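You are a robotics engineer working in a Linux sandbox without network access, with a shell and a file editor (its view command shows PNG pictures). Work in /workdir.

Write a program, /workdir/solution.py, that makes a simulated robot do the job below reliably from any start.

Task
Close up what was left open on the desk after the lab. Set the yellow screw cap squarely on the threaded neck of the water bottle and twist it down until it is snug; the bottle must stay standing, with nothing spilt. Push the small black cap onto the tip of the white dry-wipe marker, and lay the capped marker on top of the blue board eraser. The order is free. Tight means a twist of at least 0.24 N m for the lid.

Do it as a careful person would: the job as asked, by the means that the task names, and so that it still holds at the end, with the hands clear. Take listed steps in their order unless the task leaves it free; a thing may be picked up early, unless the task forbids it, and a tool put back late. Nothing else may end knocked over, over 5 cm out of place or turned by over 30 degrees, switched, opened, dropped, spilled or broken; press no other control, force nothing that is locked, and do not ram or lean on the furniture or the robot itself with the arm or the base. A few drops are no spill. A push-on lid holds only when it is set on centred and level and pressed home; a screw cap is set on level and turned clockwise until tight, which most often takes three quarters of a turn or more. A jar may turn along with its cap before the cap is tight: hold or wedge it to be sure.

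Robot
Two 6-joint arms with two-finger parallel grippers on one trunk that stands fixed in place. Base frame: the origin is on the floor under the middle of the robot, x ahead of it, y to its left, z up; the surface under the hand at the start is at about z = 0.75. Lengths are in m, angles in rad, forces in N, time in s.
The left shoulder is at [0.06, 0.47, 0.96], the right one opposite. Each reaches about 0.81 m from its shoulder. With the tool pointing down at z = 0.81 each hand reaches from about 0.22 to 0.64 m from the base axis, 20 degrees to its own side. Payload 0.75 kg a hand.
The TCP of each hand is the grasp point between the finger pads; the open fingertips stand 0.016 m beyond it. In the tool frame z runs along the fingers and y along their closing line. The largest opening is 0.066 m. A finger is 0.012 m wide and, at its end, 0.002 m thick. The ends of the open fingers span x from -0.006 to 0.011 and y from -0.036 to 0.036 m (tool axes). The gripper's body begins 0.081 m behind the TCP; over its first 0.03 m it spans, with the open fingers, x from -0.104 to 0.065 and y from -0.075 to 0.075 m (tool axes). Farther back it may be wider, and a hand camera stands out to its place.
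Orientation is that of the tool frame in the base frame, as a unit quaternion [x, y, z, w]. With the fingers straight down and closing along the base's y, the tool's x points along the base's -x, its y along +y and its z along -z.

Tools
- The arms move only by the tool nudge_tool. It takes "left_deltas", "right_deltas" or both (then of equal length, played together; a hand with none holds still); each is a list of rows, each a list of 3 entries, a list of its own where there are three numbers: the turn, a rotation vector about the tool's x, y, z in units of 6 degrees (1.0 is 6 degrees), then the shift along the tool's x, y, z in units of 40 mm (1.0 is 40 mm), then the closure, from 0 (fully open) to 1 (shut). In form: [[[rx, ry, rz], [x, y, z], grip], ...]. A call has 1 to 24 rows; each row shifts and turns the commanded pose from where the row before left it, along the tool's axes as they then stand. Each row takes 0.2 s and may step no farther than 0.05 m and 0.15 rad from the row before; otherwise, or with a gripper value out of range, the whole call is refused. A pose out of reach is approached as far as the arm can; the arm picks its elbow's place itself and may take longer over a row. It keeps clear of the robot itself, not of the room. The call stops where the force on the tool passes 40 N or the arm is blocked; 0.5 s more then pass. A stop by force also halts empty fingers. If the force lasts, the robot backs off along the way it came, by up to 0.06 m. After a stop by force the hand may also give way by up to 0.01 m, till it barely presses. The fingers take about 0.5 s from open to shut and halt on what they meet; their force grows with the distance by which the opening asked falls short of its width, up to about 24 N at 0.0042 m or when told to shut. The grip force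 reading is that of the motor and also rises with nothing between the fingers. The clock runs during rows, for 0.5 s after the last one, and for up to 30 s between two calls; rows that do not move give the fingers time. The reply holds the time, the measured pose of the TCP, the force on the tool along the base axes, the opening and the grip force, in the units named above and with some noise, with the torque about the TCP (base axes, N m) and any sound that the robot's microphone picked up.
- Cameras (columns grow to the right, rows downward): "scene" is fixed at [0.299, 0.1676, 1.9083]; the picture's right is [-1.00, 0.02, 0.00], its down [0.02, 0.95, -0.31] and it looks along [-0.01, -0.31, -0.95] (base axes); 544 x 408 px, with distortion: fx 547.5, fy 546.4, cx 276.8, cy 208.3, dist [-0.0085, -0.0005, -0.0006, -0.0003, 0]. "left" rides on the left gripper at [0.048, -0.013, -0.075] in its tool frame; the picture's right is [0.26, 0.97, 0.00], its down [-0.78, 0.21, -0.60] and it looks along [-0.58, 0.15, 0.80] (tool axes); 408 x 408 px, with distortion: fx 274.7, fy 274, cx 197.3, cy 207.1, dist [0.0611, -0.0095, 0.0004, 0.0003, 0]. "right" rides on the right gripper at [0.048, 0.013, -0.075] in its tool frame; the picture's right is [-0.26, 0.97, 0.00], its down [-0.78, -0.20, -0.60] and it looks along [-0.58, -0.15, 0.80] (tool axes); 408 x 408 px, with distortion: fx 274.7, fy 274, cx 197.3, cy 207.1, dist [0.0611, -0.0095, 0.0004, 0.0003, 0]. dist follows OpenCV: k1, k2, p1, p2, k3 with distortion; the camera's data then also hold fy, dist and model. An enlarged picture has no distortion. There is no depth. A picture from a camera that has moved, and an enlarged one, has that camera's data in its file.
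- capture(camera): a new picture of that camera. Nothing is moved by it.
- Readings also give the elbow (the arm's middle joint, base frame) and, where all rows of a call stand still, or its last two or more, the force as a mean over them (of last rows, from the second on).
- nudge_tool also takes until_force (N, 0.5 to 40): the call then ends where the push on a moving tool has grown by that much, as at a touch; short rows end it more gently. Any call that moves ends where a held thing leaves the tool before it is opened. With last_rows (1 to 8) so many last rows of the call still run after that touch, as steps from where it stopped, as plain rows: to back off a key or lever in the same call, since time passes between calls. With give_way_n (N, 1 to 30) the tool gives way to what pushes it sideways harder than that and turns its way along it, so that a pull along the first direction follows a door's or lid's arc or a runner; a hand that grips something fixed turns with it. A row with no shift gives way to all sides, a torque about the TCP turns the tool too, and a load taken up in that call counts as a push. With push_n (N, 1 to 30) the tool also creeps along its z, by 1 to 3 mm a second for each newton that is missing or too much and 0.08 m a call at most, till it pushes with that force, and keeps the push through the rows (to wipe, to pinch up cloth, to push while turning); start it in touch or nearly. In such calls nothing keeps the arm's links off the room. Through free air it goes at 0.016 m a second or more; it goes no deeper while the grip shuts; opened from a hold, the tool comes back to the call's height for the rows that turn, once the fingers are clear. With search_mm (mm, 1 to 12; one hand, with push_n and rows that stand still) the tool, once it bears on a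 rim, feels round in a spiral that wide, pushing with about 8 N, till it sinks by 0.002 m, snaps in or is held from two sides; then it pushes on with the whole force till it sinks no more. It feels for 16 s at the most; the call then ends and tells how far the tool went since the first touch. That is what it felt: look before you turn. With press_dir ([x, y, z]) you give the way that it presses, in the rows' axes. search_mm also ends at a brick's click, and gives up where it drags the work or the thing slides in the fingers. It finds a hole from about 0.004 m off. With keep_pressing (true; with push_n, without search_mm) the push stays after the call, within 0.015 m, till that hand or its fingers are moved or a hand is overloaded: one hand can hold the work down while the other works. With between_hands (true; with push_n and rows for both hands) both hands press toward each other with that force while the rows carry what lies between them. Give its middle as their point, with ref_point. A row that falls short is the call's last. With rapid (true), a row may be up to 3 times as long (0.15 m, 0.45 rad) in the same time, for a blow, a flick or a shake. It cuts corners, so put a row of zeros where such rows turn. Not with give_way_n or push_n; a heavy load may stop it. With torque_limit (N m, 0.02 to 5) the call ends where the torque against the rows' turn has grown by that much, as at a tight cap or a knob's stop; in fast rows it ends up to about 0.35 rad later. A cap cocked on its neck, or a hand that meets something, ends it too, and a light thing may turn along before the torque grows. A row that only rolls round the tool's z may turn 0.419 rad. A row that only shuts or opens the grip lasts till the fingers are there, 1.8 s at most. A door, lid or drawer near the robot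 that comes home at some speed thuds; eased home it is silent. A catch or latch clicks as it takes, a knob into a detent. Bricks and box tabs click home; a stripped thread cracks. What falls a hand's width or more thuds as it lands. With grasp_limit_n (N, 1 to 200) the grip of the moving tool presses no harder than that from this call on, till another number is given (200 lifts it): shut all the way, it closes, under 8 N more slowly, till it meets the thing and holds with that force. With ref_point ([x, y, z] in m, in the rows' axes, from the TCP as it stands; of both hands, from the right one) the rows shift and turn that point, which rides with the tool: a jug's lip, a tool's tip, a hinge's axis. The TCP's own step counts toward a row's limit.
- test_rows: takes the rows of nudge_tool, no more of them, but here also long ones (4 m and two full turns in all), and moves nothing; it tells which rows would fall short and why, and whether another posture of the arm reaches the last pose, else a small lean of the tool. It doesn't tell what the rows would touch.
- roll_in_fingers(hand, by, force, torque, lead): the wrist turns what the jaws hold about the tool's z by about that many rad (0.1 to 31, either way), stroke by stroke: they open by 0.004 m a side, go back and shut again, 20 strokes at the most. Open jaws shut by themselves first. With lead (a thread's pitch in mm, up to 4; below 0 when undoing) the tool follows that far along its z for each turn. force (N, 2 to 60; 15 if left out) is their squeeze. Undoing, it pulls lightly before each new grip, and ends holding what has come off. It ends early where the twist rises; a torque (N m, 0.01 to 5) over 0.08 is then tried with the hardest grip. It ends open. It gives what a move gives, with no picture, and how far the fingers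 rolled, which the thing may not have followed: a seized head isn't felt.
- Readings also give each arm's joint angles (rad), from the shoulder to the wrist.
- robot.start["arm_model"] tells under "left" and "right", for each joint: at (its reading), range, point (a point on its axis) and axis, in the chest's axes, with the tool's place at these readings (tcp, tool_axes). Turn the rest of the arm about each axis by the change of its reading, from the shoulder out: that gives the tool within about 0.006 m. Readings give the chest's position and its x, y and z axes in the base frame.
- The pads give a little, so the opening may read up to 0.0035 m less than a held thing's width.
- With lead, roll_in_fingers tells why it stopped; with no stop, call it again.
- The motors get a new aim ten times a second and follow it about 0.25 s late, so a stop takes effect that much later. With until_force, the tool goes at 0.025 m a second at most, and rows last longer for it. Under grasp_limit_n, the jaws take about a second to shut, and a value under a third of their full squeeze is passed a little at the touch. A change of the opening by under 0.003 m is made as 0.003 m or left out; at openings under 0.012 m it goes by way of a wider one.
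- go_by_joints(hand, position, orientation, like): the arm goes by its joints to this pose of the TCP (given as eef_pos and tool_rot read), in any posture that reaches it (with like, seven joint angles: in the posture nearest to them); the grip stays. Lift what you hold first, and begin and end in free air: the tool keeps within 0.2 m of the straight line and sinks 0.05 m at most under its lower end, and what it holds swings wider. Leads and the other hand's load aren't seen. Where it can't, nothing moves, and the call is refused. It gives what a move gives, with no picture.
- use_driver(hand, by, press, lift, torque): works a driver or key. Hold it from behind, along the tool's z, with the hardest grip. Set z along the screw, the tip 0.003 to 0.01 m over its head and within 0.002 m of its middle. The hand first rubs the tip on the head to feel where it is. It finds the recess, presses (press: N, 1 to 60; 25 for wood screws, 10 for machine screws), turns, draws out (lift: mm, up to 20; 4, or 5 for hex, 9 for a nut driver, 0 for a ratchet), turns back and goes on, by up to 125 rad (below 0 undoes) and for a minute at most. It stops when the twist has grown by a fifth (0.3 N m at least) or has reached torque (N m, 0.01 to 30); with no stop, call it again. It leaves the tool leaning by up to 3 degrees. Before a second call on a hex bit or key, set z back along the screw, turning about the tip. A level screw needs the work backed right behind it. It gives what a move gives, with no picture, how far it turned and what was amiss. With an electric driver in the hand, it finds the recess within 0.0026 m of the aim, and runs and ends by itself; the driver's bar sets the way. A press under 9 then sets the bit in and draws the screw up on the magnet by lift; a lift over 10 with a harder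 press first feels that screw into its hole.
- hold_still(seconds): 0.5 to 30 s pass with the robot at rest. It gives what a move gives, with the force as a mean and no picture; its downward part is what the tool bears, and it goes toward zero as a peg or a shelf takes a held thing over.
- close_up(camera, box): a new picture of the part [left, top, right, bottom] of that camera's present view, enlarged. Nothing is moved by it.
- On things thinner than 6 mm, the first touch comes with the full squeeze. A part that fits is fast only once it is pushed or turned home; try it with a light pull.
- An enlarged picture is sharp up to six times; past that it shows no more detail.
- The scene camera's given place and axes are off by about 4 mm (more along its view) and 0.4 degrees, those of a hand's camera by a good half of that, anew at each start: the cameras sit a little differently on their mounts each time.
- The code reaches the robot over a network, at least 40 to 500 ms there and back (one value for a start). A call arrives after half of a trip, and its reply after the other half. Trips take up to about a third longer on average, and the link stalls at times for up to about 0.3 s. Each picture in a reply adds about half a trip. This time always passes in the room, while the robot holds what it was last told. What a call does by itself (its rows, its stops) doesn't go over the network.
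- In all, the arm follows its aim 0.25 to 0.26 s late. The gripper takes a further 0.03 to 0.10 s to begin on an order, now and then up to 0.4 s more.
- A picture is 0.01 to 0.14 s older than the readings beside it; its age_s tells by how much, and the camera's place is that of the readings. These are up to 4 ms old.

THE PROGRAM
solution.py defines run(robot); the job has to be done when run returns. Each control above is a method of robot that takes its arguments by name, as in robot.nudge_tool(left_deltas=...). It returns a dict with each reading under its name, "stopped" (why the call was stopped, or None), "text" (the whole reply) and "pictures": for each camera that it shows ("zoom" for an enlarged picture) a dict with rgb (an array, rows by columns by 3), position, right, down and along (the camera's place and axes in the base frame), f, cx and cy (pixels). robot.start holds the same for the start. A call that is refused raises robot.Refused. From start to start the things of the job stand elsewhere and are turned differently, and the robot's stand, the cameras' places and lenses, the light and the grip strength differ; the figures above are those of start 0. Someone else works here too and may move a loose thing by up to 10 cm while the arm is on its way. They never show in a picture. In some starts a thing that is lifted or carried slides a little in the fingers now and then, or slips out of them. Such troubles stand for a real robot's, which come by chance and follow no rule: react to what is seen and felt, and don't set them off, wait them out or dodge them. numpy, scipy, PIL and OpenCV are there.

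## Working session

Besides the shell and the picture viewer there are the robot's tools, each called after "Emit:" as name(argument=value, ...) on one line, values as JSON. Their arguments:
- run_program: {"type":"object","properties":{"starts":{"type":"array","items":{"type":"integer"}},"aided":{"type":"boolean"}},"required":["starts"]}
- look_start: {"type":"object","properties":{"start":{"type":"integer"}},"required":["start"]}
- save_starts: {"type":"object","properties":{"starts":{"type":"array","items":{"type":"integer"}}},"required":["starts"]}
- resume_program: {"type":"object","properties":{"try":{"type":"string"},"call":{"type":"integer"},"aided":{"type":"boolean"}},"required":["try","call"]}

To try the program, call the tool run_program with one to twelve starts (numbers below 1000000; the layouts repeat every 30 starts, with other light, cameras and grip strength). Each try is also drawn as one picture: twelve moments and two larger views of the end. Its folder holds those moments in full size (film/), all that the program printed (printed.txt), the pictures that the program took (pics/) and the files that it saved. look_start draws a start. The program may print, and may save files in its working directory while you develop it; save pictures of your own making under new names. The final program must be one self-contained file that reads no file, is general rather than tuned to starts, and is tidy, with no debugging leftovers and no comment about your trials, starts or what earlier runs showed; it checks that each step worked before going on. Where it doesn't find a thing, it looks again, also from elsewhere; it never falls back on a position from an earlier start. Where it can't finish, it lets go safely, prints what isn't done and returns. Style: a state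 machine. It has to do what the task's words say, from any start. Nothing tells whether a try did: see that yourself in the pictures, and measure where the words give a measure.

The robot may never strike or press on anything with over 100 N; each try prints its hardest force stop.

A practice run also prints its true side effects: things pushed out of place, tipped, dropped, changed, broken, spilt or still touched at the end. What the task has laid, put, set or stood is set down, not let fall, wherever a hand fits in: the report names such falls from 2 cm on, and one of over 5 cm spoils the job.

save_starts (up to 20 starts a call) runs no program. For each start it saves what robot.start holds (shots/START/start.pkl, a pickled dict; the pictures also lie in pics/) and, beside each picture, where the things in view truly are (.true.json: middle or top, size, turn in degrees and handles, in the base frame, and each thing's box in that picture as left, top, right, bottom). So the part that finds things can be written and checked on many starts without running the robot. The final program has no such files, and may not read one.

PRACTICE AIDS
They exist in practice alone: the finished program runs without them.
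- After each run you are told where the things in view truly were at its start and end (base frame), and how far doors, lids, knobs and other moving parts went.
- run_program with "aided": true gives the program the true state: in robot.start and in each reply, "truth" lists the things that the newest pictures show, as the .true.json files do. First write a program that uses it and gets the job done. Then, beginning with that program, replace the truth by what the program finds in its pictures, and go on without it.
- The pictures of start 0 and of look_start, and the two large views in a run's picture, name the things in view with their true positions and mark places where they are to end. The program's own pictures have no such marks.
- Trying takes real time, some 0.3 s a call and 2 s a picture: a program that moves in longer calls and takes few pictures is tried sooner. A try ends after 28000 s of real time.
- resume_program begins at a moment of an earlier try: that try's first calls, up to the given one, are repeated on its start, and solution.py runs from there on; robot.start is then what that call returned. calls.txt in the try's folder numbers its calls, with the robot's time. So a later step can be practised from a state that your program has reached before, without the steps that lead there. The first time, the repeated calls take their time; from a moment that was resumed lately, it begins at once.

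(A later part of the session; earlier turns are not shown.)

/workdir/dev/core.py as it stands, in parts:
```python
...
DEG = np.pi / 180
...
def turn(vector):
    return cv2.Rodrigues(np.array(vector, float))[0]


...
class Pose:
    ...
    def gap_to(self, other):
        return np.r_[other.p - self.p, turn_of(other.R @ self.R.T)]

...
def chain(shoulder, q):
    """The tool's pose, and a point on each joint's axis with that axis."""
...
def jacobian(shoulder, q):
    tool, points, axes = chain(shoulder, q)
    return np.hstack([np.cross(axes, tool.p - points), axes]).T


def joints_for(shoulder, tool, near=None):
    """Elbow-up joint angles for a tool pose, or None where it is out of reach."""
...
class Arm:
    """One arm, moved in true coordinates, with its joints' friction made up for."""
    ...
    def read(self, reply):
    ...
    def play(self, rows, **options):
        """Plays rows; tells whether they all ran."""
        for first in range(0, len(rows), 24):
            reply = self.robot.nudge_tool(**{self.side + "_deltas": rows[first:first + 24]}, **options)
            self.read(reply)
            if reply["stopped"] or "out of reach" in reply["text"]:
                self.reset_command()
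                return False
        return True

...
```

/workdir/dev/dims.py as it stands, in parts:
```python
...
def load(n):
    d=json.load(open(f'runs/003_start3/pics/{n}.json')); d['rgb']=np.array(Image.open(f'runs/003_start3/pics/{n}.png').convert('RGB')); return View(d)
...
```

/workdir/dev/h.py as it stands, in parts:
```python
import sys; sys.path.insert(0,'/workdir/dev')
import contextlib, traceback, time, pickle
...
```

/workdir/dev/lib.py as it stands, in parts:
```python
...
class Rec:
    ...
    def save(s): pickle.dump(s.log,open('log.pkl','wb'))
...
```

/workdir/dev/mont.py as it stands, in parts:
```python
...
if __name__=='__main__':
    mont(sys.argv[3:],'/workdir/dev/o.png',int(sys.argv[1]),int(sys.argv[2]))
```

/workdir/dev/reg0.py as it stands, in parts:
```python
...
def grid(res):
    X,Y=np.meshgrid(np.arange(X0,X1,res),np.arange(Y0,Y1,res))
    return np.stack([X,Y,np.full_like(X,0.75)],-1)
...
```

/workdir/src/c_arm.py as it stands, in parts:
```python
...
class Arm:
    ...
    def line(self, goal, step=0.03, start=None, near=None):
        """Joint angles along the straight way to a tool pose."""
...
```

```bash
cd /workdir; cat runs/006_start0/out.txt | cut -c1-260
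```

```text
True
True
seat 1.0 1.0 [ 2.28  2.41 -0.2 ] [-0.01  0.01 -0.01]
True
move t 18.8 err [ 0.17 -0.61  2.3 ] [ 0.65 -0.04 -0.42] off [ 1.31  9.23 -0.4   1.8  -1.63 -1.3 ] F [3.3, 3.5, 5.7] T [-0.33, 0.25, -0.18] w 0.066 0.1 None []
   fix t 20.1 err [-1.6  -1.53 -3.13] [-0.23  0.06 -0.11] off [ -0.14   8.22 -11.67   6.42   8.09  -8.2 ] F [-6.7, -9.7, 1.0] T [0.42, -0.12, 0.07] w 0.066 0.1 None []
   fix t 21.4 err [ 0.55 -0.22  1.52] [-0.11  0.4  -0.1 ] off [ -1.16 -30.77  -4.62  -1.94  -4.08   1.73] F [-2.8, -3.0, -6.9] T [0.32, -0.25, 0.14] w 0.066 0.1 None []
   fix t 22.8 err [0.78 0.31 1.92] [ 0.14  0.19 -0.28] off [  1.86 -29.48   6.77  -0.33  -9.08   1.42] F [10.5, 13.7, -2.3] T [-0.34, 0.27, -0.17] w 0.066 0.1 None []
   fix t 24.2 err [-1.11 -0.12 -1.26] [-0.04 -0.05  0.15] off [  2.02 -29.45   2.69   2.58  -3.86   2.64] F [9.2, 10.7, -3.7] T [-0.15, 0.15, -0.07] w 0.066 0.1 None []
   fix t 25.6 err [-0.83 -0.02 -0.78] [ 0.3   0.05 -0.49] off [ -1.73 -28.95  -9.34   4.8    0.61  -0.68] F [-2.3, -2.9, -5.9] T [0.22, -0.01, 0.08] w 0.066 0.1 None []
   after look [-0.89 -1.16 -1.38] [-0.03  0.01 -0.72] lead [[ -1.73 -32.77 -11.34   2.58  -3.86   1.73]
 [  2.02   8.22   2.69  -1.94   2.61   1.42]]
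move t 29.1 err [ 0.3  -0.55 -0.15] [-0.34 -0.17 -0.25] off [ -3.62 -33.54  -9.97  10.87  -7.2  -11.41] F [1.5, 3.1, -5.8] T [-0.4, 0.25, -0.01] w 0.066 0.1 None []
   fix t 30.6 err [0.64 0.31 1.32] [ 0.09 -0.17  0.11] off [ -3.19 -29.74   4.13  11.12  -6.84  -8.99] F [7.8, 9.5, -3.8] T [0.04, -0.12, 0.02] w 0.066 0.0 None []
   fix t 31.9 err [-0.44 -0.52 -1.75] [-0.14  0.13  0.09] off [-2.09  6.11  4.31  7.01 -2.56 -2.66] F [1.9, 1.4, 4.5] T [0.02, 0.07, -0.03] w 0.066 0.1 None []
   fix t 33.3 err [0.23 0.39 0.91] [ 0.18 -0.01  0.17] off [ -1.3  -32.38  -9.31   4.73  -2.45   1.08] F [4.2, 6.0, -6.3] T [-0.35, 0.32, -0.02] w 0.066 0.0 None []
   fix t 34.7 err [0.95 0.13 1.91] [ 0.25 -0.19 -0.01] off [ 3.47  9.2  -7.96  1.29 -0.78  3.33] F [-4.4, -5.3, 3.0] T [-0.02, -0.04, 0.0] w 0.066 0.0 None []
   fix t 36.0 err [-0.54  0.9  -0.68] [0.13 0.12 0.02] off [ 2.6   7.4  -6.7   4.49  4.13 -3.15] F [-3.1, -6.1, 2.8] T [0.11, -0.2, 0.06] w 0.066 0.1 None []
   after look [-1.11  1.04 -0.96] [0.15 0.16 0.11] lead [[ -3.19 -32.38  -9.31   1.29  -6.84  -8.99]
 [  2.6    7.4    4.31  11.12   4.13   3.33]]
move t 39.3 err [ 0.28 -0.47 -1.04] [-0.02  0.27  0.06] off [ 5.04  5.1  -7.94 -3.91  3.13  9.47] F [-11.7, -14.6, 0.0] T [0.39, -0.15, 0.11] w 0.066 0.1 None []
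   fix t 40.7 err [-0.89  0.89 -0.43] [-0.26 -0.09  0.13] off [  1.07 -34.73   6.64   0.93  -3.2    6.5 ] F [9.7, 12.1, -4.5] T [0.05, -0.11, 0.05] w 0.066 0.1 None []
   fix t 42.0 err [-0.91 -0.09 -0.74] [ 0.05  0.26 -0.39] off [ -3.52 -37.68   6.69   7.55  -9.54  -1.88] F [8.1, 10.8, -4.4] T [-0.25, 0.08, 0.0] w 0.066 0.1 None []
   fix t 43.4 err [0.77 1.13 1.18] [ 0.51 -0.2   0.37] off [ -0.47 -34.27   1.93  -2.85  -1.07  -1.74] F [13.3, 16.7, -2.5] T [-0.28, 0.31, -0.2] w 0.066 0.0 None []
   fix t 44.7 err [ 0.48 -0.98  1.25] [-0.13 -0.09  0.03] off [ 2.13  7.79 -8.54 -2.61  0.5   7.94] F [-5.5, -9.2, 1.2] T [0.15, -0.02, 0.04] w 0.066 0.1 None []
   fix t 46.1 err [-1.17  0.31 -2.31] [-0.24  0.03 -0.1 ] off [ 0.87  5.82 -7.11  5.18 -1.03 -4.13] F [-6.6, -10.1, 2.1] T [-0.01, 0.11, -0.04] w 0.066 0.0 None []
   after look [-1.28  0.35 -2.38] [-0.34  0.06  0.  ] lead [[ -3.52 -34.27  -8.54  -2.61  -1.03  -1.74]
 [  0.87   5.82   6.69   7.55   0.5    7.94]]
move t 49.1 err [-0.41 -0.51 -0.6 ] [ 0.1  -0.14 -0.19] off [  0.35   8.83 -16.54   9.61   7.96  -7.07] F [-10.2, -13.9, 0.6] T [0.1, -0.14, 0.02] w 0.066 0.0 None []
   fix t 50.4 err [ 0.38  0.46 -0.27] [-0.16 -0.08  0.14] off [ -1.21   5.62 -11.67   4.27   5.01  -6.28] F [-12.1, -15.3, 0.0] T [0.23, -0.22, -0.01] w 0.066 0.1 None []
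   fix t 51.8 err [-0.1  -1.72 -1.44] [-0.42  0.11  0.01] off [ -2.77 -35.84   5.     4.06  -4.79  -1.05] F [13.6, 17.9, -3.2] T [-0.12, 0.06, 0.02] w 0.066 0.1 None []
   fix t 53.2 err [1.22 2.31 2.77] [ 0.53  0.06 -0.04] off [  1.91 -36.69  -0.64   1.83 -10.04   3.77] F [-1.7, -0.6, -7.7] T [0.16, -0.21, 0.01] w 0.066 0.2 None []
   fix t 54.5 err [1.35 0.79 1.67] [ 0.35 -0.21 -0.06] off [  3.3  -35.     7.12  -3.46  -8.68   8.31] F [13.9, 17.3, -3.0] T [-0.25, 0.28, -0.06] w 0.066 0.0 None []
   fix t 55.9 err [-3.41 -0.88 -2.73] [-0.58  0.29 -0.03] off [ 0.17  4.39  0.66  6.82  1.   -4.74] F [-3.7, -5.1, 2.5] T [0.32, -0.31, 0.08] w 0.066 0.1 None []
   after look [-3.66 -1.32 -3.1 ] [-0.61  0.31 -0.05] lead [[ -2.77 -35.    -0.64  -3.46  -8.68  -6.28]
 [  0.17   4.39   0.66   1.83   1.     8.31]]
move t 58.9 err [1.65 0.59 1.9 ] [ 0.15 -0.56  0.01] off [ -3.22 -32.45   1.73   9.17  -3.76 -10.13] F [11.8, 14.8, -3.3] T [-0.39, 0.25, -0.02] w 0.066 0.1 None []
   fix t 60.3 err [ 0.23 -0.42  0.63] [-0.1  -0.06  0.14] off [-1.14  5.57  2.18 10.84 -1.26 -8.06] F [-1.9, -1.9, 3.1] T [0.33, -0.23, -0.05] w 0.066 0.1 None []
   fix t 61.6 err [ 0.05 -0.61 -0.55] [-0.12 -0.04  0.09] off [-1.2   5.38 -0.62  4.89 -3.21 -2.89] F [1.1, 0.8, 4.6] T [-0.3, 0.31, 0.01] w 0.066 0.1 None []
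   fix t 63.0 err [ 0.24 -1.04 -0.85] [-0.24  0.02 -0.01] off [-0.75  2.85 -1.22  6.25 -1.37 -4.21] F [-2.8, -1.1, 2.6] T [0.0, 0.05, -0.03] w 0.066 0.1 None []
   fix t 64.5 err [-0.05 -1.02 -0.85] [-0.13  0.08 -0.1 ] off [  1.15 -32.69  -0.91  11.75   2.3   -2.35] F [7.1, 7.6, -7.2] T [0.32, -0.32, -0.03] w 0.066 0.1 None []
   fix t 65.8 err [-0.76 -1.25 -0.54] [-0.33  0.22  0.  ] off [  3.31 -30.81  -2.     6.28  -5.27  -1.51] F [1.2, -0.1, -8.3] T [0.31, -0.32, 0.07] w 0.066 0.2 None []
   after look [-1.02 -0.87 -0.28] [-0.25  0.22  0.06] lead [[ -3.22 -32.69  -2.    -3.46  -3.21  -8.06]
 [  3.31   5.38   2.18  11.75  -1.26   8.31]]
move t 68.5 err [-2.59 -0.38 -2.14] [0.09 0.33 0.03] off [  1.97   7.5  -13.1    5.27   4.98  -6.06] F [-13.1, -13.7, -1.6] T [0.29, -0.28, -0.03] w 0.066 0.1 None []
   fix t 69.9 err [ 1.65 -0.97  0.25] [-0.41 -0.18 -0.07] off [-2.29  4.86 -6.66  5.4  -2.14 -5.96] F [-12.6, -14.2, -1.0] T [0.36, -0.21, -0.04] w 0.066 0.1 None []
   fix t 71.2 err [-1.   -0.08 -1.15] [-0.3   0.23  0.34] off [  1.05 -35.62   4.6    4.19  -9.4   -0.58] F [14.6, 15.0, -2.1] T [-0.32, 0.2, 0.0] w 0.066 0.0 None []
   fix t 72.6 err [-0.71  1.22  1.59] [ 0.46  0.03 -0.54] off [ -3.85 -33.66   1.99   9.41  -6.61  -1.75] F [6.2, 8.3, -5.1] T [0.11, -0.19, 0.04] w 0.066 0.0 None []
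   fix t 74.0 err [0.27 0.05 0.61] [ 0.37  0.09 -0.07] off [-1.58  7.1  -9.36 -1.58  2.05  3.28] F [-6.9, -6.5, 1.2] T [0.21, -0.16, -0.03] w 0.066 0.0 None []
   fix t 75.3 err [-0.18 -0.89 -0.44] [-0.37 -0.07  0.1 ] off [  0.19   6.79 -11.5    4.4    0.35  -3.3 ] F [-12.4, -14.1, -0.4] T [0.31, -0.3, -0.02] w 0.066 0.0 None []
   after look [ 0.08 -0.85 -0.47] [-0.42 -0.19  0.09] lead [[ -1.58 -33.66 -11.5    4.4   -6.61   3.28]
 [  0.19   6.79   1.99   4.19   0.35  -3.3 ]]
move t 77.8 err [-0.41 -0.1   0.34] [-0.09 -0.11 -0.35] off [-3.55  8.72 -0.25  9.52 -5.71 -7.35] F [-0.8, -0.2, 4.6] T [-0.22, 0.08, 0.03] w 0.066 0.0 None []
   fix t 79.2 err [ 0.92  1.03 -0.57] [0.25 0.18 0.12] off [-1.43  3.86 -4.99  1.91 -3.63  0.28] F [-13.5, -13.2, 1.4] T [0.28, -0.37, -0.03] w 0.066 0.1 None []
   fix t 80.6 err [1.3  0.24 0.44] [-0.06 -0.22  0.06] off [  0.44 -35.31   4.26   8.57  -1.58  -3.91] F [10.5, 11.6, -5.9] T [0.33, -0.25, -0.05] w 0.066 0.1 None []
   fix t 82.1 err [1.07 0.21 0.74] [-0.1  -0.12 -0.1 ] off [ -0.46 -36.81   9.85   6.09  -4.54   3.1 ] F [12.8, 13.8, -5.2] T [0.17, -0.3, 0.06] w 0.066 0.0 None []
   fix t 83.5 err [-0.71 -0.98  0.27] [-0.22  0.09 -0.24] off [ -0.86 -36.54   9.3   11.43  -8.97  -6.34] F [15.5, 14.8, -3.3] T [-0.15, 0.05, 0.04] w 0.066 0.2 None []
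   fix t 84.9 err [-0.04  0.72  0.31] [ 0.31 -0.14 -0.33] off [ -2.23   6.01  -8.79  12.41  -3.36 -12.12] F [-4.3, -4.5, 3.6] T [-0.34, 0.31, 0.02] w 0.066 0.1 None []
   after look [-0.25  0.33  0.46] [ 0.29 -0.03 -0.33] lead [[ -2.23 -36.54  -8.79   8.57  -3.36 -14.12]
 [  0.44   8.01   9.3   12.41   0.35  -3.91]]
move t 87.6 err [ 0.59 -0.09  1.09] [0.36 0.09 0.16] off [  3.68 -34.21  -9.79   2.79   1.98  -5.54] F [-0.9, -0.4, -8.7] T [0.27, -0.37, -0.03] w 0.066 0.1 None []
   fix t 89.0 err [-0.62  1.87  1.76] [ 0.33 -0.09  0.23] off [ 1.63 10.11 -4.96  5.04  0.16 -0.59] F [-1.1, -2.5, 4.8] T [-0.37, 0.26, 0.09] w 0.066 0.1 None []
   fix t 90.3 err [-0.99 -0.65 -4.65] [-0.3   0.6  -0.05] off [-1.31  3.02 10.02  0.63 -3.26  0.77] F [1.3, 1.3, 3.4] T [0.33, -0.27, -0.02] w 0.066 0.1 None []
   fix t 91.7 err [-0.07 -1.73 -1.85] [-0.48  0.04  0.15] off [  1.94 -36.3    5.39   4.18  -6.04  -0.08] F [13.7, 13.3, -3.1] T [-0.07, 0.21, 0.03] w 0.066 0.1 None []
   fix t 93.0 err [2.58 1.   2.27] [ 0.18 -0.47  0.03] off [  1.39 -36.94  -1.2    6.8   -8.04  -0.27] F [4.2, 3.6, -6.3] T [-0.19, 0.05, 0.05] w 0.066 0.1 None []
   fix t 94.4 err [-1.8  -0.74 -1.77] [-0.01  0.39 -0.06] off [  2.16 -33.99   2.64   3.34  -2.3    1.52] F [15.6, 16.1, -2.3] T [-0.39, 0.25, 0.04] w 0.066 0.1 None []
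   after look [-1.96 -0.86 -1.78] [-0.08  0.45 -0.09] lead [[ -1.31 -36.94  -1.2    4.18  -8.04  -5.54]
 [  2.16   3.02   2.64   3.34   1.98   0.77]]
above t 113.5 err [ 0.06 -1.02 -0.07] [ 0.25 -0.02 -0.37] off [-3.07  5.   -0.89  5.3  -0.95 -2.13] F [-2.7, -1.3, 4.8] T [-0.37, 0.22, 0.02] w 0.0 17.4 None []
push t 115.3 err [ 0.33 -1.06 -3.27] [ 0.32  0.11 -0.37] off [-1.75  3.62  1.12  2.49 -2.18  0.26] F [-1.2, -0.9, 4.8] T [-0.39, 0.26, 0.02] w 0.0 17.6 None []
push t 117.2 err [ 0.26 -1.26 -5.17] [ 0.31  0.12 -0.48] off [-1.63  6.25 -0.19  2.47 -3.63 -1.43] F [-2.3, -1.2, 8.2] T [-0.32, 0.2, 0.06] w 0.0 17.6 None []
push t 118.9 err [ 0.38 -1.14 -5.27] [ 0.35  0.03 -0.48] off [-1.87 11.98 -1.2   3.31 -6.8  -2.05] F [4.7, 6.6, 12.2] T [-0.57, 0.44, 0.06] w 0.0 17.3 None []
push t 120.6 err [ 0.46 -1.16 -5.28] [ 0.36  0.02 -0.48] off [ -1.74  17.39  -1.23   3.36 -11.99  -2.03] F [2.0, 3.6, 15.2] T [-0.69, 0.48, 0.06] w 0.0 16.6 None []
push t 122.5 err [ 0.46 -1.16 -5.38] [ 0.36  0.02 -0.48] off [ -1.74  22.69  -1.38   3.4  -17.14  -2.13] F [-0.8, 0.3, 18.3] T [-0.77, 0.52, -0.02] w 0.0 17.3 None []
push t 124.3 err [ 0.48 -1.03 -5.38] [ 0.5  -0.03 -0.48] off [ -1.55  29.72  -4.71   2.47 -18.44  -1.64] F [-2.5, -1.3, 19.5] T [-0.78, 0.56, 0.03] w 0.0 17.4 None []
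push t 126.1 err [ 0.57 -1.03 -5.48] [ 0.5  -0.03 -0.48] off [ -1.39  34.95  -4.72   2.43 -23.62  -1.54] F [-6.5, -5.8, 24.4] T [-0.84, 0.6, 0.04] w 0.0 17.6 None []
push t 127.8 err [ 0.57 -1.04 -5.49] [ 0.51 -0.03 -0.48] off [ -1.39  40.73  -5.51   2.47 -28.5   -1.64] F [-9.5, -10.1, 28.2] T [-0.87, 0.69, 0.04] w 0.0 17.6 None []
again t 139.0 err [ 0.28 -1.96 -4.74] [-0.19  0.16 -0.01] off [  4.2  -61.39   5.71   0.58  32.33  -0.58] F [18.5, 19.6, -2.1] T [-0.2, 0.28, -0.04] w 0.0 17.0 None []
push_n 5 t 141.6 err [ 0.88 -1.24 -4.96] [ 0.04 -0.11 -0.01] off [  3.89 -60.58   3.27   1.47  40.13  -1.19] F [2.6, 2.5, 14.6] T [-0.61, 0.61, 0.0] w 0.0 17.1 None []
push_n 15 t 144.3 err [ 0.96 -1.16 -5.07] [ 0.05 -0.12 -0.01] off [  3.9  -61.08   3.89   1.47  40.2   -1.17] F [-7.8, -10.8, 19.3] T [-0.37, 0.38, -0.02] w 0.0 17.3 None []
push_n 25 t 146.9 err [ 1.02 -0.91 -5.48] [ 0.07 -0.13 -0.01] off [  3.69 -62.42   5.14   1.46  40.67  -1.38] F [-14.2, -16.7, 29.7] T [-0.65, 0.58, -0.02] w 0.0 17.1 None []
above t 166.8 err [-3.42  0.2   1.86] [-0.43  0.58  0.94] off [   -0.29    13.35   -10.65 -1962.83    25.34  1967.93] F [-8.3, -11.1, 10.2] T [-0.27, 0.17, -0.11] w 0.0 18.9 None []
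push t 168.6 err [-2.89  0.66  1.69] [-0.38  0.52  0.95] off [  -0.08   19.04   -9.59  978.19  -11.7  -972.58] F [-8.6, -11.2, 13.1] T [-0.5, 0.31, -0.17] w 0.0 18.7 None []
push t 170.3 err [-2.03  1.54  1.49] [-0.22  0.41  0.99] off [   0.43   23.61   -7.5   862.3   -13.95 -855.84] F [-10.6, -13.4, 16.4] T [-0.48, 0.28, -0.15] w 0.0 18.9 None []
push t 172.0 err [-1.82  2.14  1.38] [-0.06  0.33  1.07] off [   0.56   29.71   -8.16  773.77  -15.49 -766.73] F [-11.4, -14.4, 17.6] T [-0.52, 0.23, -0.1] w 0.0 18.7 None []
push t 173.8 err [-1.12  2.79  1.32] [0.2  0.3  0.99] off [   1.39   35.26   -7.87  702.75  -16.75 -697.72] F [-13.7, -18.1, 22.2] T [-0.66, 0.33, -0.12] w 0.0 18.8 None []
push t 175.5 err [-0.52  3.59  1.06] [0.46 0.21 1.01] off [   2.     40.18   -7.69  605.54  -16.76 -600.96] F [-15.5, -20.0, 25.4] T [-0.67, 0.4, -0.08] w 0.0 19.2 None []
push t 177.4 err [-0.03  4.64  0.76] [0.74 0.08 1.05] off [   2.03   44.79   -7.5   517.    -15.98 -513.01] F [-17.3, -21.8, 26.5] T [-0.69, 0.45, -0.08] w 0.0 19.3 None []
stop t 178.7 err [-0.49  6.47  1.4 ] [ 0.81 -0.16  1.35] off [0. 0. 0. 0. 0. 0.] F [1.6, 2.6, -1.4] T [0.01, -0.04, 0.03] w 0.0 0.1 stopped in row 2 (right hand): the force on the tool passed its limit at 40 N (the readings are from after the stop); the comman
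above t 200.2 err [-0.98 -1.86  0.79] [-0.66  0.08 -0.02] off [  3.14  14.67  -2.79  -6.51 -13.29   4.44] F [-8.4, -14.0, 8.5] T [-0.36, 0.11, -0.24] w 0.0 18.8 None ['stops so far: 1, the hardest at 40 N']
push t 202.0 err [-0.17 -0.84  0.68] [-0.48 -0.05  0.04] off [  3.42  18.85  -0.6   -6.76 -14.49   7.16] F [-12.5, -18.2, 12.2] T [-0.07, 0.15, -0.04] w 0.0 18.3 None ['stops so far: 1, the hardest at 40 N']
push t 203.8 err [ 0.12 -0.47  0.69] [-0.48 -0.32 -0.07] off [  2.26  23.19   0.33  -4.3  -19.91   5.46] F [-9.9, -12.1, 13.6] T [-0.33, 0.16, -0.16] w 0.0 18.5 None ['stops so far: 1, the hardest at 40 N']
push t 205.6 err [ 0.14 -0.35  0.69] [-0.53 -0.42  0.04] off [  1.61  29.46  -1.82  -3.69 -23.05   8.7 ] F [-11.4, -16.3, 16.5] T [-0.25, 0.17, -0.1] w 0.0 19.0 None ['stops so far: 1, the hardest at 40 N']
push t 207.4 err [ 0.35 -0.15  0.6 ] [-0.55 -0.53  0.05] off [  1.22  34.74  -2.17  -3.76 -27.09  11.17] F [-16.6, -21.6, 22.0] T [-0.12, 0.2, 0.04] w 0.0 19.1 None ['stops so far: 1, the hardest at 40 N']
stop t 208.9 err [ 0.45 -0.62  1.01] [-0.83 -0.62  0.06] off [0. 0. 0. 0. 0. 0.] F [-2.2, -4.3, 1.7] T [0.11, 0.08, 0.0] w 0.0 0.1 stopped in row 3 (right hand): the force on the tool passed its limit at 40 N (the readings are from after the stop); the command
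True
True
True
```

```bash
cd /workdir; cat > dev/t_k.py <<'E'
import sys,pickle,time; sys.path.insert(0,'/workdir/dev')
from core import *
np.set_printoptions(precision=2,suppress=True,linewidth=200)
log=pickle.load(open(sys.argv[1],'rb'))
class R: start=log[0][2]
a=Arm(R,'right',None); sent=a.sent; D=[]
for i,(n,k,r) in enumerate(log):
    if n!='nudge_tool': continue
    q0=a.q.copy()
    for row in k['right_deltas']: sent=sent@Pose(np.array(row[1])*0.04,turn(np.array(row[0])*6*DEG))
    a.read(r)
    if r['stopped'] or 'push_n' in k: 
        print(i,r['time'],r['stopped'],k.keys()); break
    c=joints_for(a.shoulder,sent,a.q)
    J=jacobian(a.shoulder,a.q); tau=-J.T@np.r_[r['right_force'],r['right_wrist_torque']]
    D.append(np.r_[r['time'],c-a.q,tau,a.q-q0,a.q])
D=np.array(D); np.save('/workdir/dev/D.npy',D)
import matplotlib; matplotlib.use('Agg'); import matplotlib.pyplot as plt
f,ax=plt.subplots(3,6,figsize=(22,11))
for j in range(6):
    ax[0,j].scatter(D[:,1+j]*1e3,D[:,7+j],c=D[:,0],s=10); ax[0,j].set_title(f'j{j} tau vs off'); ax[0,j].grid()
    ax[1,j].scatter(np.clip(D[:,13+j]*1e3,-20,20),D[:,1+j]*1e3,c=D[:,0],s=10); ax[1,j].set_title('off vs dq'); ax[1,j].grid()
    ax[2,j].scatter(np.clip(D[:,13+j]*1e3,-20,20),D[:,7+j],c=D[:,0],s=10); ax[2,j].set_title('tau vs dq'); ax[2,j].grid()
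plt.tight_layout(); plt.savefig('/workdir/dev/o.png',dpi=80)
E
python3 dev/t_k.py runs/006_start0/log.pkl
```

```text
98 141.6 None dict_keys(['right_deltas', 'push_n', 'keep_pressing'])Traceback (most recent call last):
  File "/workdir/dev/t_k.py", line 18, in <module>
    import matplotlib; matplotlib.use('Agg'); import matplotlib.pyplot as plt
    ^^^^^^^^^^^^^^^^^
ModuleNotFoundError: No module named 'matplotlib'
```

View /workdir/dev/o.png

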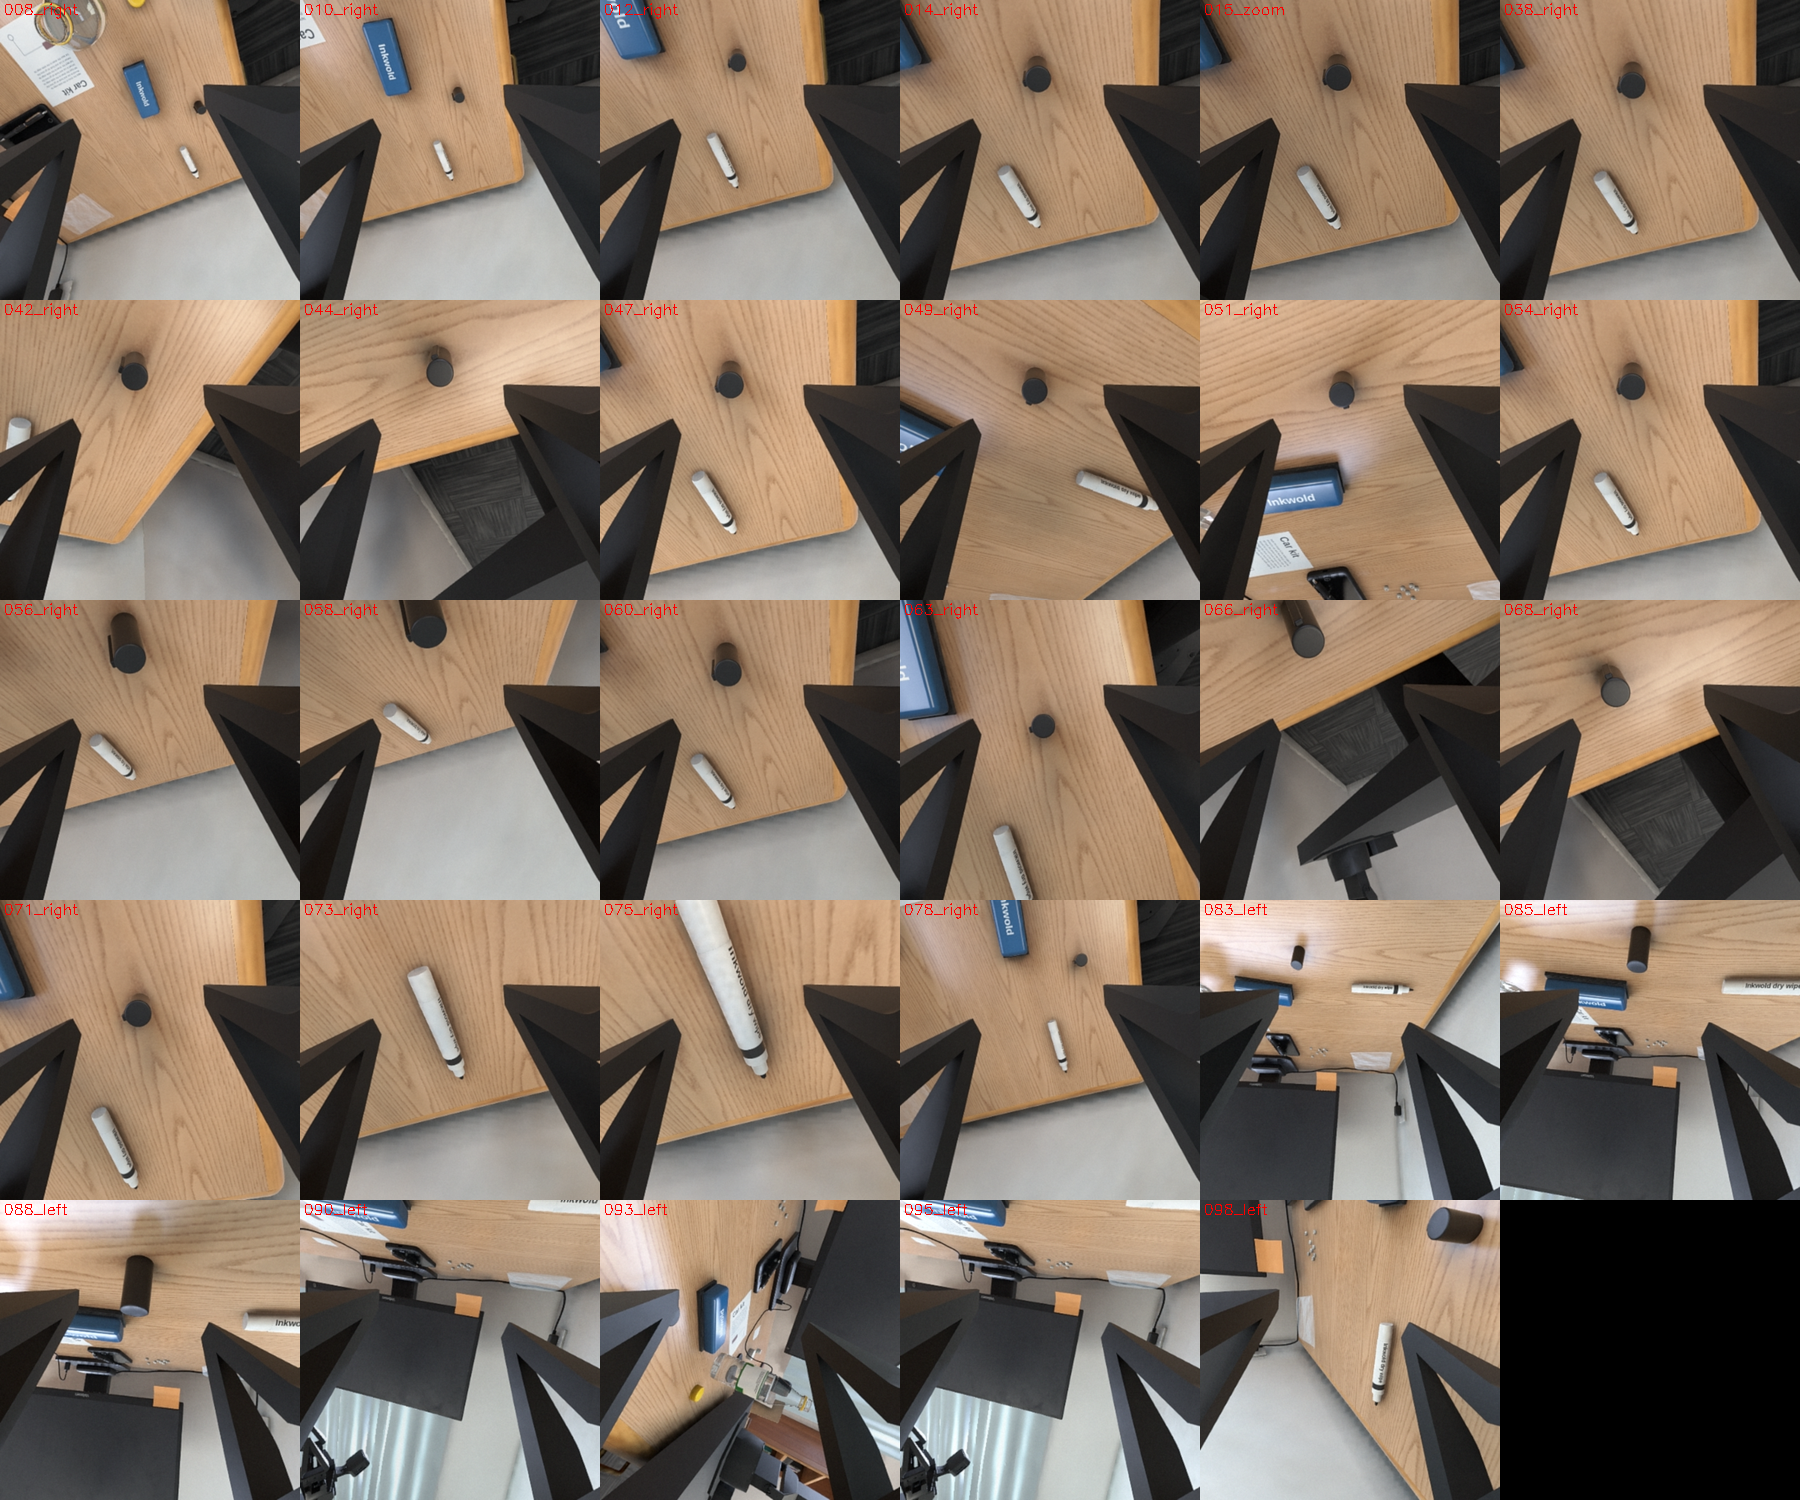

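```bash
cd /workdir; cat > dev/plot.py <<'E'
import numpy as np, cv2
def panel(x,y,c=None,title='',w=300,h=260,line=False):
    im=np.full((h,w,3),255,np.uint8); x=np.asarray(x,float); y=np.asarray(y,float)
    x0,x1,y0,y1=x.min(),x.max(),y.min(),y.max(); dx=(x1-x0) or 1; dy=(y1-y0) or 1
    X=lambda v:int(35+(v-x0)/dx*(w-45)); Y=lambda v:int(h-22-(v-y0)/dy*(h-42))
    def ticks(a,b):
        s=10**np.floor(np.log10((b-a) or 1)); s=s/2 if (b-a)/s<2.5 else s*2 if (b-a)/s>7 else s
        return np.arange(np.ceil(a/s),np.floor(b/s)+1)*s
    for t in ticks(x0,x1): cv2.line(im,(X(t),18),(X(t),h-20),(220,220,220),1); cv2.putText(im,'%g'%round(t,4),(X(t)-8,h-6),0,0.35,(0,0,0),1)
    for t in ticks(y0,y1): cv2.line(im,(33,Y(t)),(w,Y(t)),(220,220,220),1); cv2.putText(im,'%g'%round(t,4),(0,Y(t)+3),0,0.35,(0,0,0),1)
    c=np.arange(len(x)) if c is None else np.asarray(c,float)
    col=cv2.applyColorMap((255*(c-c.min())/((np.ptp(c)) or 1)).astype(np.uint8)[:,None],cv2.COLORMAP_JET)[:,0]
    for i in range(len(x)):
        cv2.circle(im,(X(x[i]),Y(y[i])),2,tuple(int(v) for v in col[i]),-1)
        if line and i: cv2.line(im,(X(x[i-1]),Y(y[i-1])),(X(x[i]),Y(y[i])),tuple(int(v) for v in col[i]),1)
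    cv2.putText(im,title,(40,12),0,0.45,(0,0,0),1); return im
def grid(rows,out='/workdir/dev/o.png'): cv2.imwrite(out,np.vstack([np.hstack(r) for r in rows]))
E
python3 - <<'E'
import sys; sys.path.insert(0,'/workdir/dev')
from plot import *
D=np.load('/workdir/dev/D.npy'); D=D[D[:,0]<129]
grid([[panel(D[:,1+j]*1e3,D[:,7+j],D[:,0],f'j{j} tau vs off') for j in range(6)],
[panel(np.clip(D[:,13+j]*1e3,-20,20),D[:,1+j]*1e3,D[:,0],'off vs dq') for j in range(6)],
[panel(np.clip(D[:,13+j]*1e3,-20,20),D[:,7+j],D[:,0],'tau vs dq') for j in range(6)]])
E
```

```text
(no output)
```

View /workdir/dev/o.png

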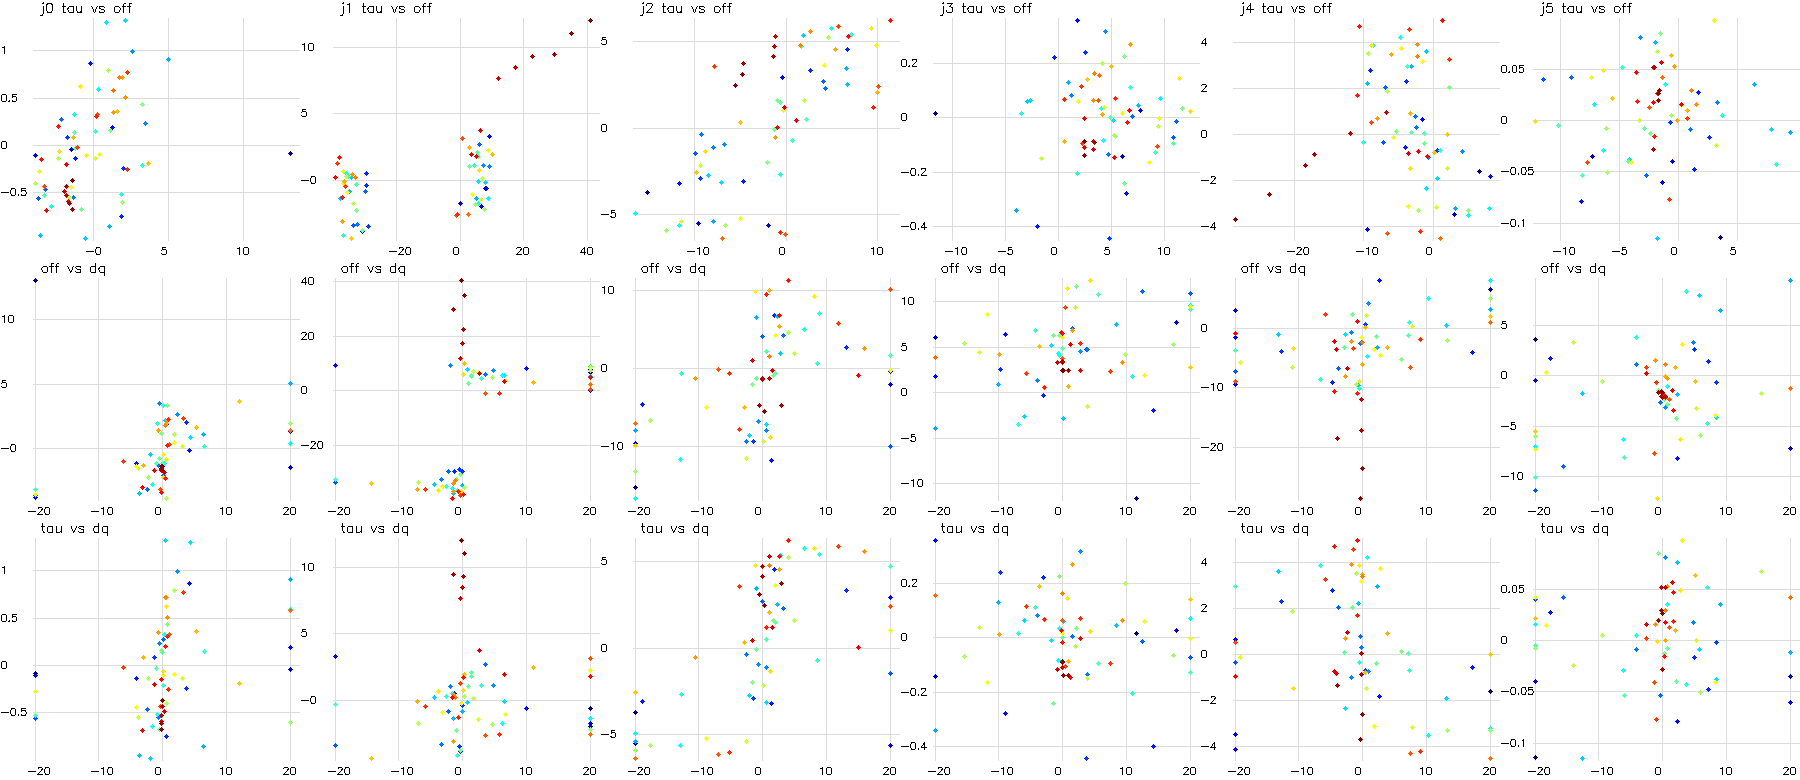

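```bash
cd /workdir; cat > dev/t_q.py <<'E'
import sys,pickle,time; sys.path.insert(0,'/workdir/dev')
from core import *
from plot import *
np.set_printoptions(precision=3,suppress=True,linewidth=200)
Q=[];P=[];cams=[]
for f in('runs/006_start0/log.pkl','runs/004_start3/log.pkl'):
  log=pickle.load(open(f,'rb'))
  class R: start=log[0][2]
  a=Arm(R,'right',None); print(a.shoulder,R.start['arm_model']['right']['point'])
  for i,(n,k,r) in enumerate(log):
    if n=='nudge_tool':
        a.read(r); Q.append(np.array(r['right_joint angles'])[[0,1,3,4,5,6]]); P.append(a.measured)
    if n=='close_up' and k['camera']=='right' and len(cams)<2: cams.append({x:v for x,v in r['pictures']['zoom'].items() if x!='rgb'})
print(cams)
Q=np.array(Q); tick=2*np.pi/4096
for j in range(6):
    z=np.exp(2j*np.pi*Q[:,j]/tick).mean(); print(j,'tick coherence',abs(z),np.angle(z)/2/np.pi)
res=np.array([chain(a.shoulder,q)[0].gap_to(p) for q,p in zip(Q,P)])
print('mean',res.mean(0)*1e3,'sd',res.std(0)*1e3)
dq=np.array([np.linalg.solve(jacobian(a.shoulder,q),r) for q,r in zip(Q,res) if abs(q[4])>0.5])
print('dq',dq.mean(0)*1e3,dq.std(0)*1e3)
for q,p in list(zip(Q,P))[68:82]: print(q,p.p*1e3,Rotation.from_matrix(p.R).as_quat())
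E
python3 dev/t_q.py
```

```text
[ 0.06 -0.47  0.96] [[0.06, -0.47, -0.048], [0.06, -0.47, 0.0], [0.06, -0.47, 0.0], [0.0476, -0.4789, 0.3055], [0.1992, -0.3701, 0.3777], [0.2749, -0.3157, 0.4137], [0.2743, -0.316, 0.309]]
[ 0.06 -0.47  0.96] [[0.06, -0.47, -0.048], [0.06, -0.47, 0.0], [0.06, -0.47, 0.0], [0.0118, -0.4897, 0.3014], [0.1956, -0.4145, 0.3243], [0.2876, -0.3769, 0.3358], [0.2871, -0.3771, 0.2311]]
[{'position': array([ 0.315, -0.17 ,  1.176]), 'right': array([-0.421,  0.907, -0.009]), 'down': array([0.723, 0.342, 0.601]), 'along': array([ 0.548,  0.246, -0.799]), 'f': 282.1, 'cx': 197.7, 'cy': 207.0, 'age_s': 0.023}, {'position': array([ 0.392, -0.13 ,  0.934]), 'right': array([-0.412,  0.911,  0.013]), 'down': array([0.721, 0.317, 0.616]), 'along': array([ 0.557,  0.263, -0.787]), 'f': 282.1, 'cx': 197.7, 'cy': 207.0, 'age_s': 0.027}]
0 tick coherence 0.06915481472212259 0.05215894231390028
1 tick coherence 0.24725038722754616 0.2318330761625907
2 tick coherence 0.07505040448535527 0.17669654876890992
3 tick coherence 0.097076337809454 -0.05856196898590245
4 tick coherence 0.04167148290123363 -0.22298218920969154
5 tick coherence 0.004748944421689596 -0.08630392954907198
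mean [ 0.065  0.035  0.047  0.431 -0.606 -0.729] sd [0.296 0.26  0.352 1.122 1.178 1.159]
dq [ 0.041 -0.268  0.376 -0.358 -0.765  1.027] [0.705 0.824 1.415 1.167 1.425 1.231]
[0.853 0.953 1.023 0.016 1.138 0.049] [426.6 -45.7 767.6] [-0.388  0.921  0.013  0.011]
[0.853 0.953 1.023 0.016 1.136 0.049] [426.6 -45.7 767.6] [-0.388  0.921  0.013  0.011]
[0.859 0.951 1.004 0.005 1.171 0.049] [425.5 -45.6 773.3] [-0.392  0.92   0.006  0.006]
[0.857 0.951 1.004 0.005 1.138 0.051] [430.2 -40.8 773.9] [-0.391  0.92   0.013  0.021]
[0.857 0.951 1.014 0.014 1.152 0.047] [425.4 -44.6 770.7] [-0.391  0.92   0.011  0.008]
[0.857 0.951 1.012 0.01  1.154 0.047] [425.9 -45.1 771.2] [-0.392  0.92   0.01   0.009]
[0.857 0.949 1.002 0.017 1.154 0.047] [427.3 -41.6 774.7] [-0.39   0.921  0.015  0.014]
[0.857 0.963 1.    0.012 1.154 0.049] [426.2 -43.3 767.6] [-0.391  0.92   0.01   0.009]
[0.852 0.96  1.005 0.017 1.159 0.045] [426.6 -46.3 768.2] [-0.389  0.921  0.011  0.005]
[0.853 0.956 1.012 0.01  1.154 0.044] [426.3 -46.6 768.3] [-0.392  0.92   0.008  0.007]
[0.855 0.956 1.014 0.009 1.147 0.044] [426.9 -45.9 768.1] [-0.392  0.92   0.009  0.01 ]
[0.855 0.956 1.014 0.009 1.145 0.044] [427.  -45.8 768. ] [-0.392  0.92   0.009  0.01 ]
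[0.855 0.956 1.016 0.009 1.143 0.044] [427.1 -45.5 767.6] [-0.392  0.92   0.009  0.01 ]
[0.855 0.956 1.016 0.009 1.145 0.044] [426.9 -45.7 767.9] [-0.392  0.92   0.009  0.01 ]
```

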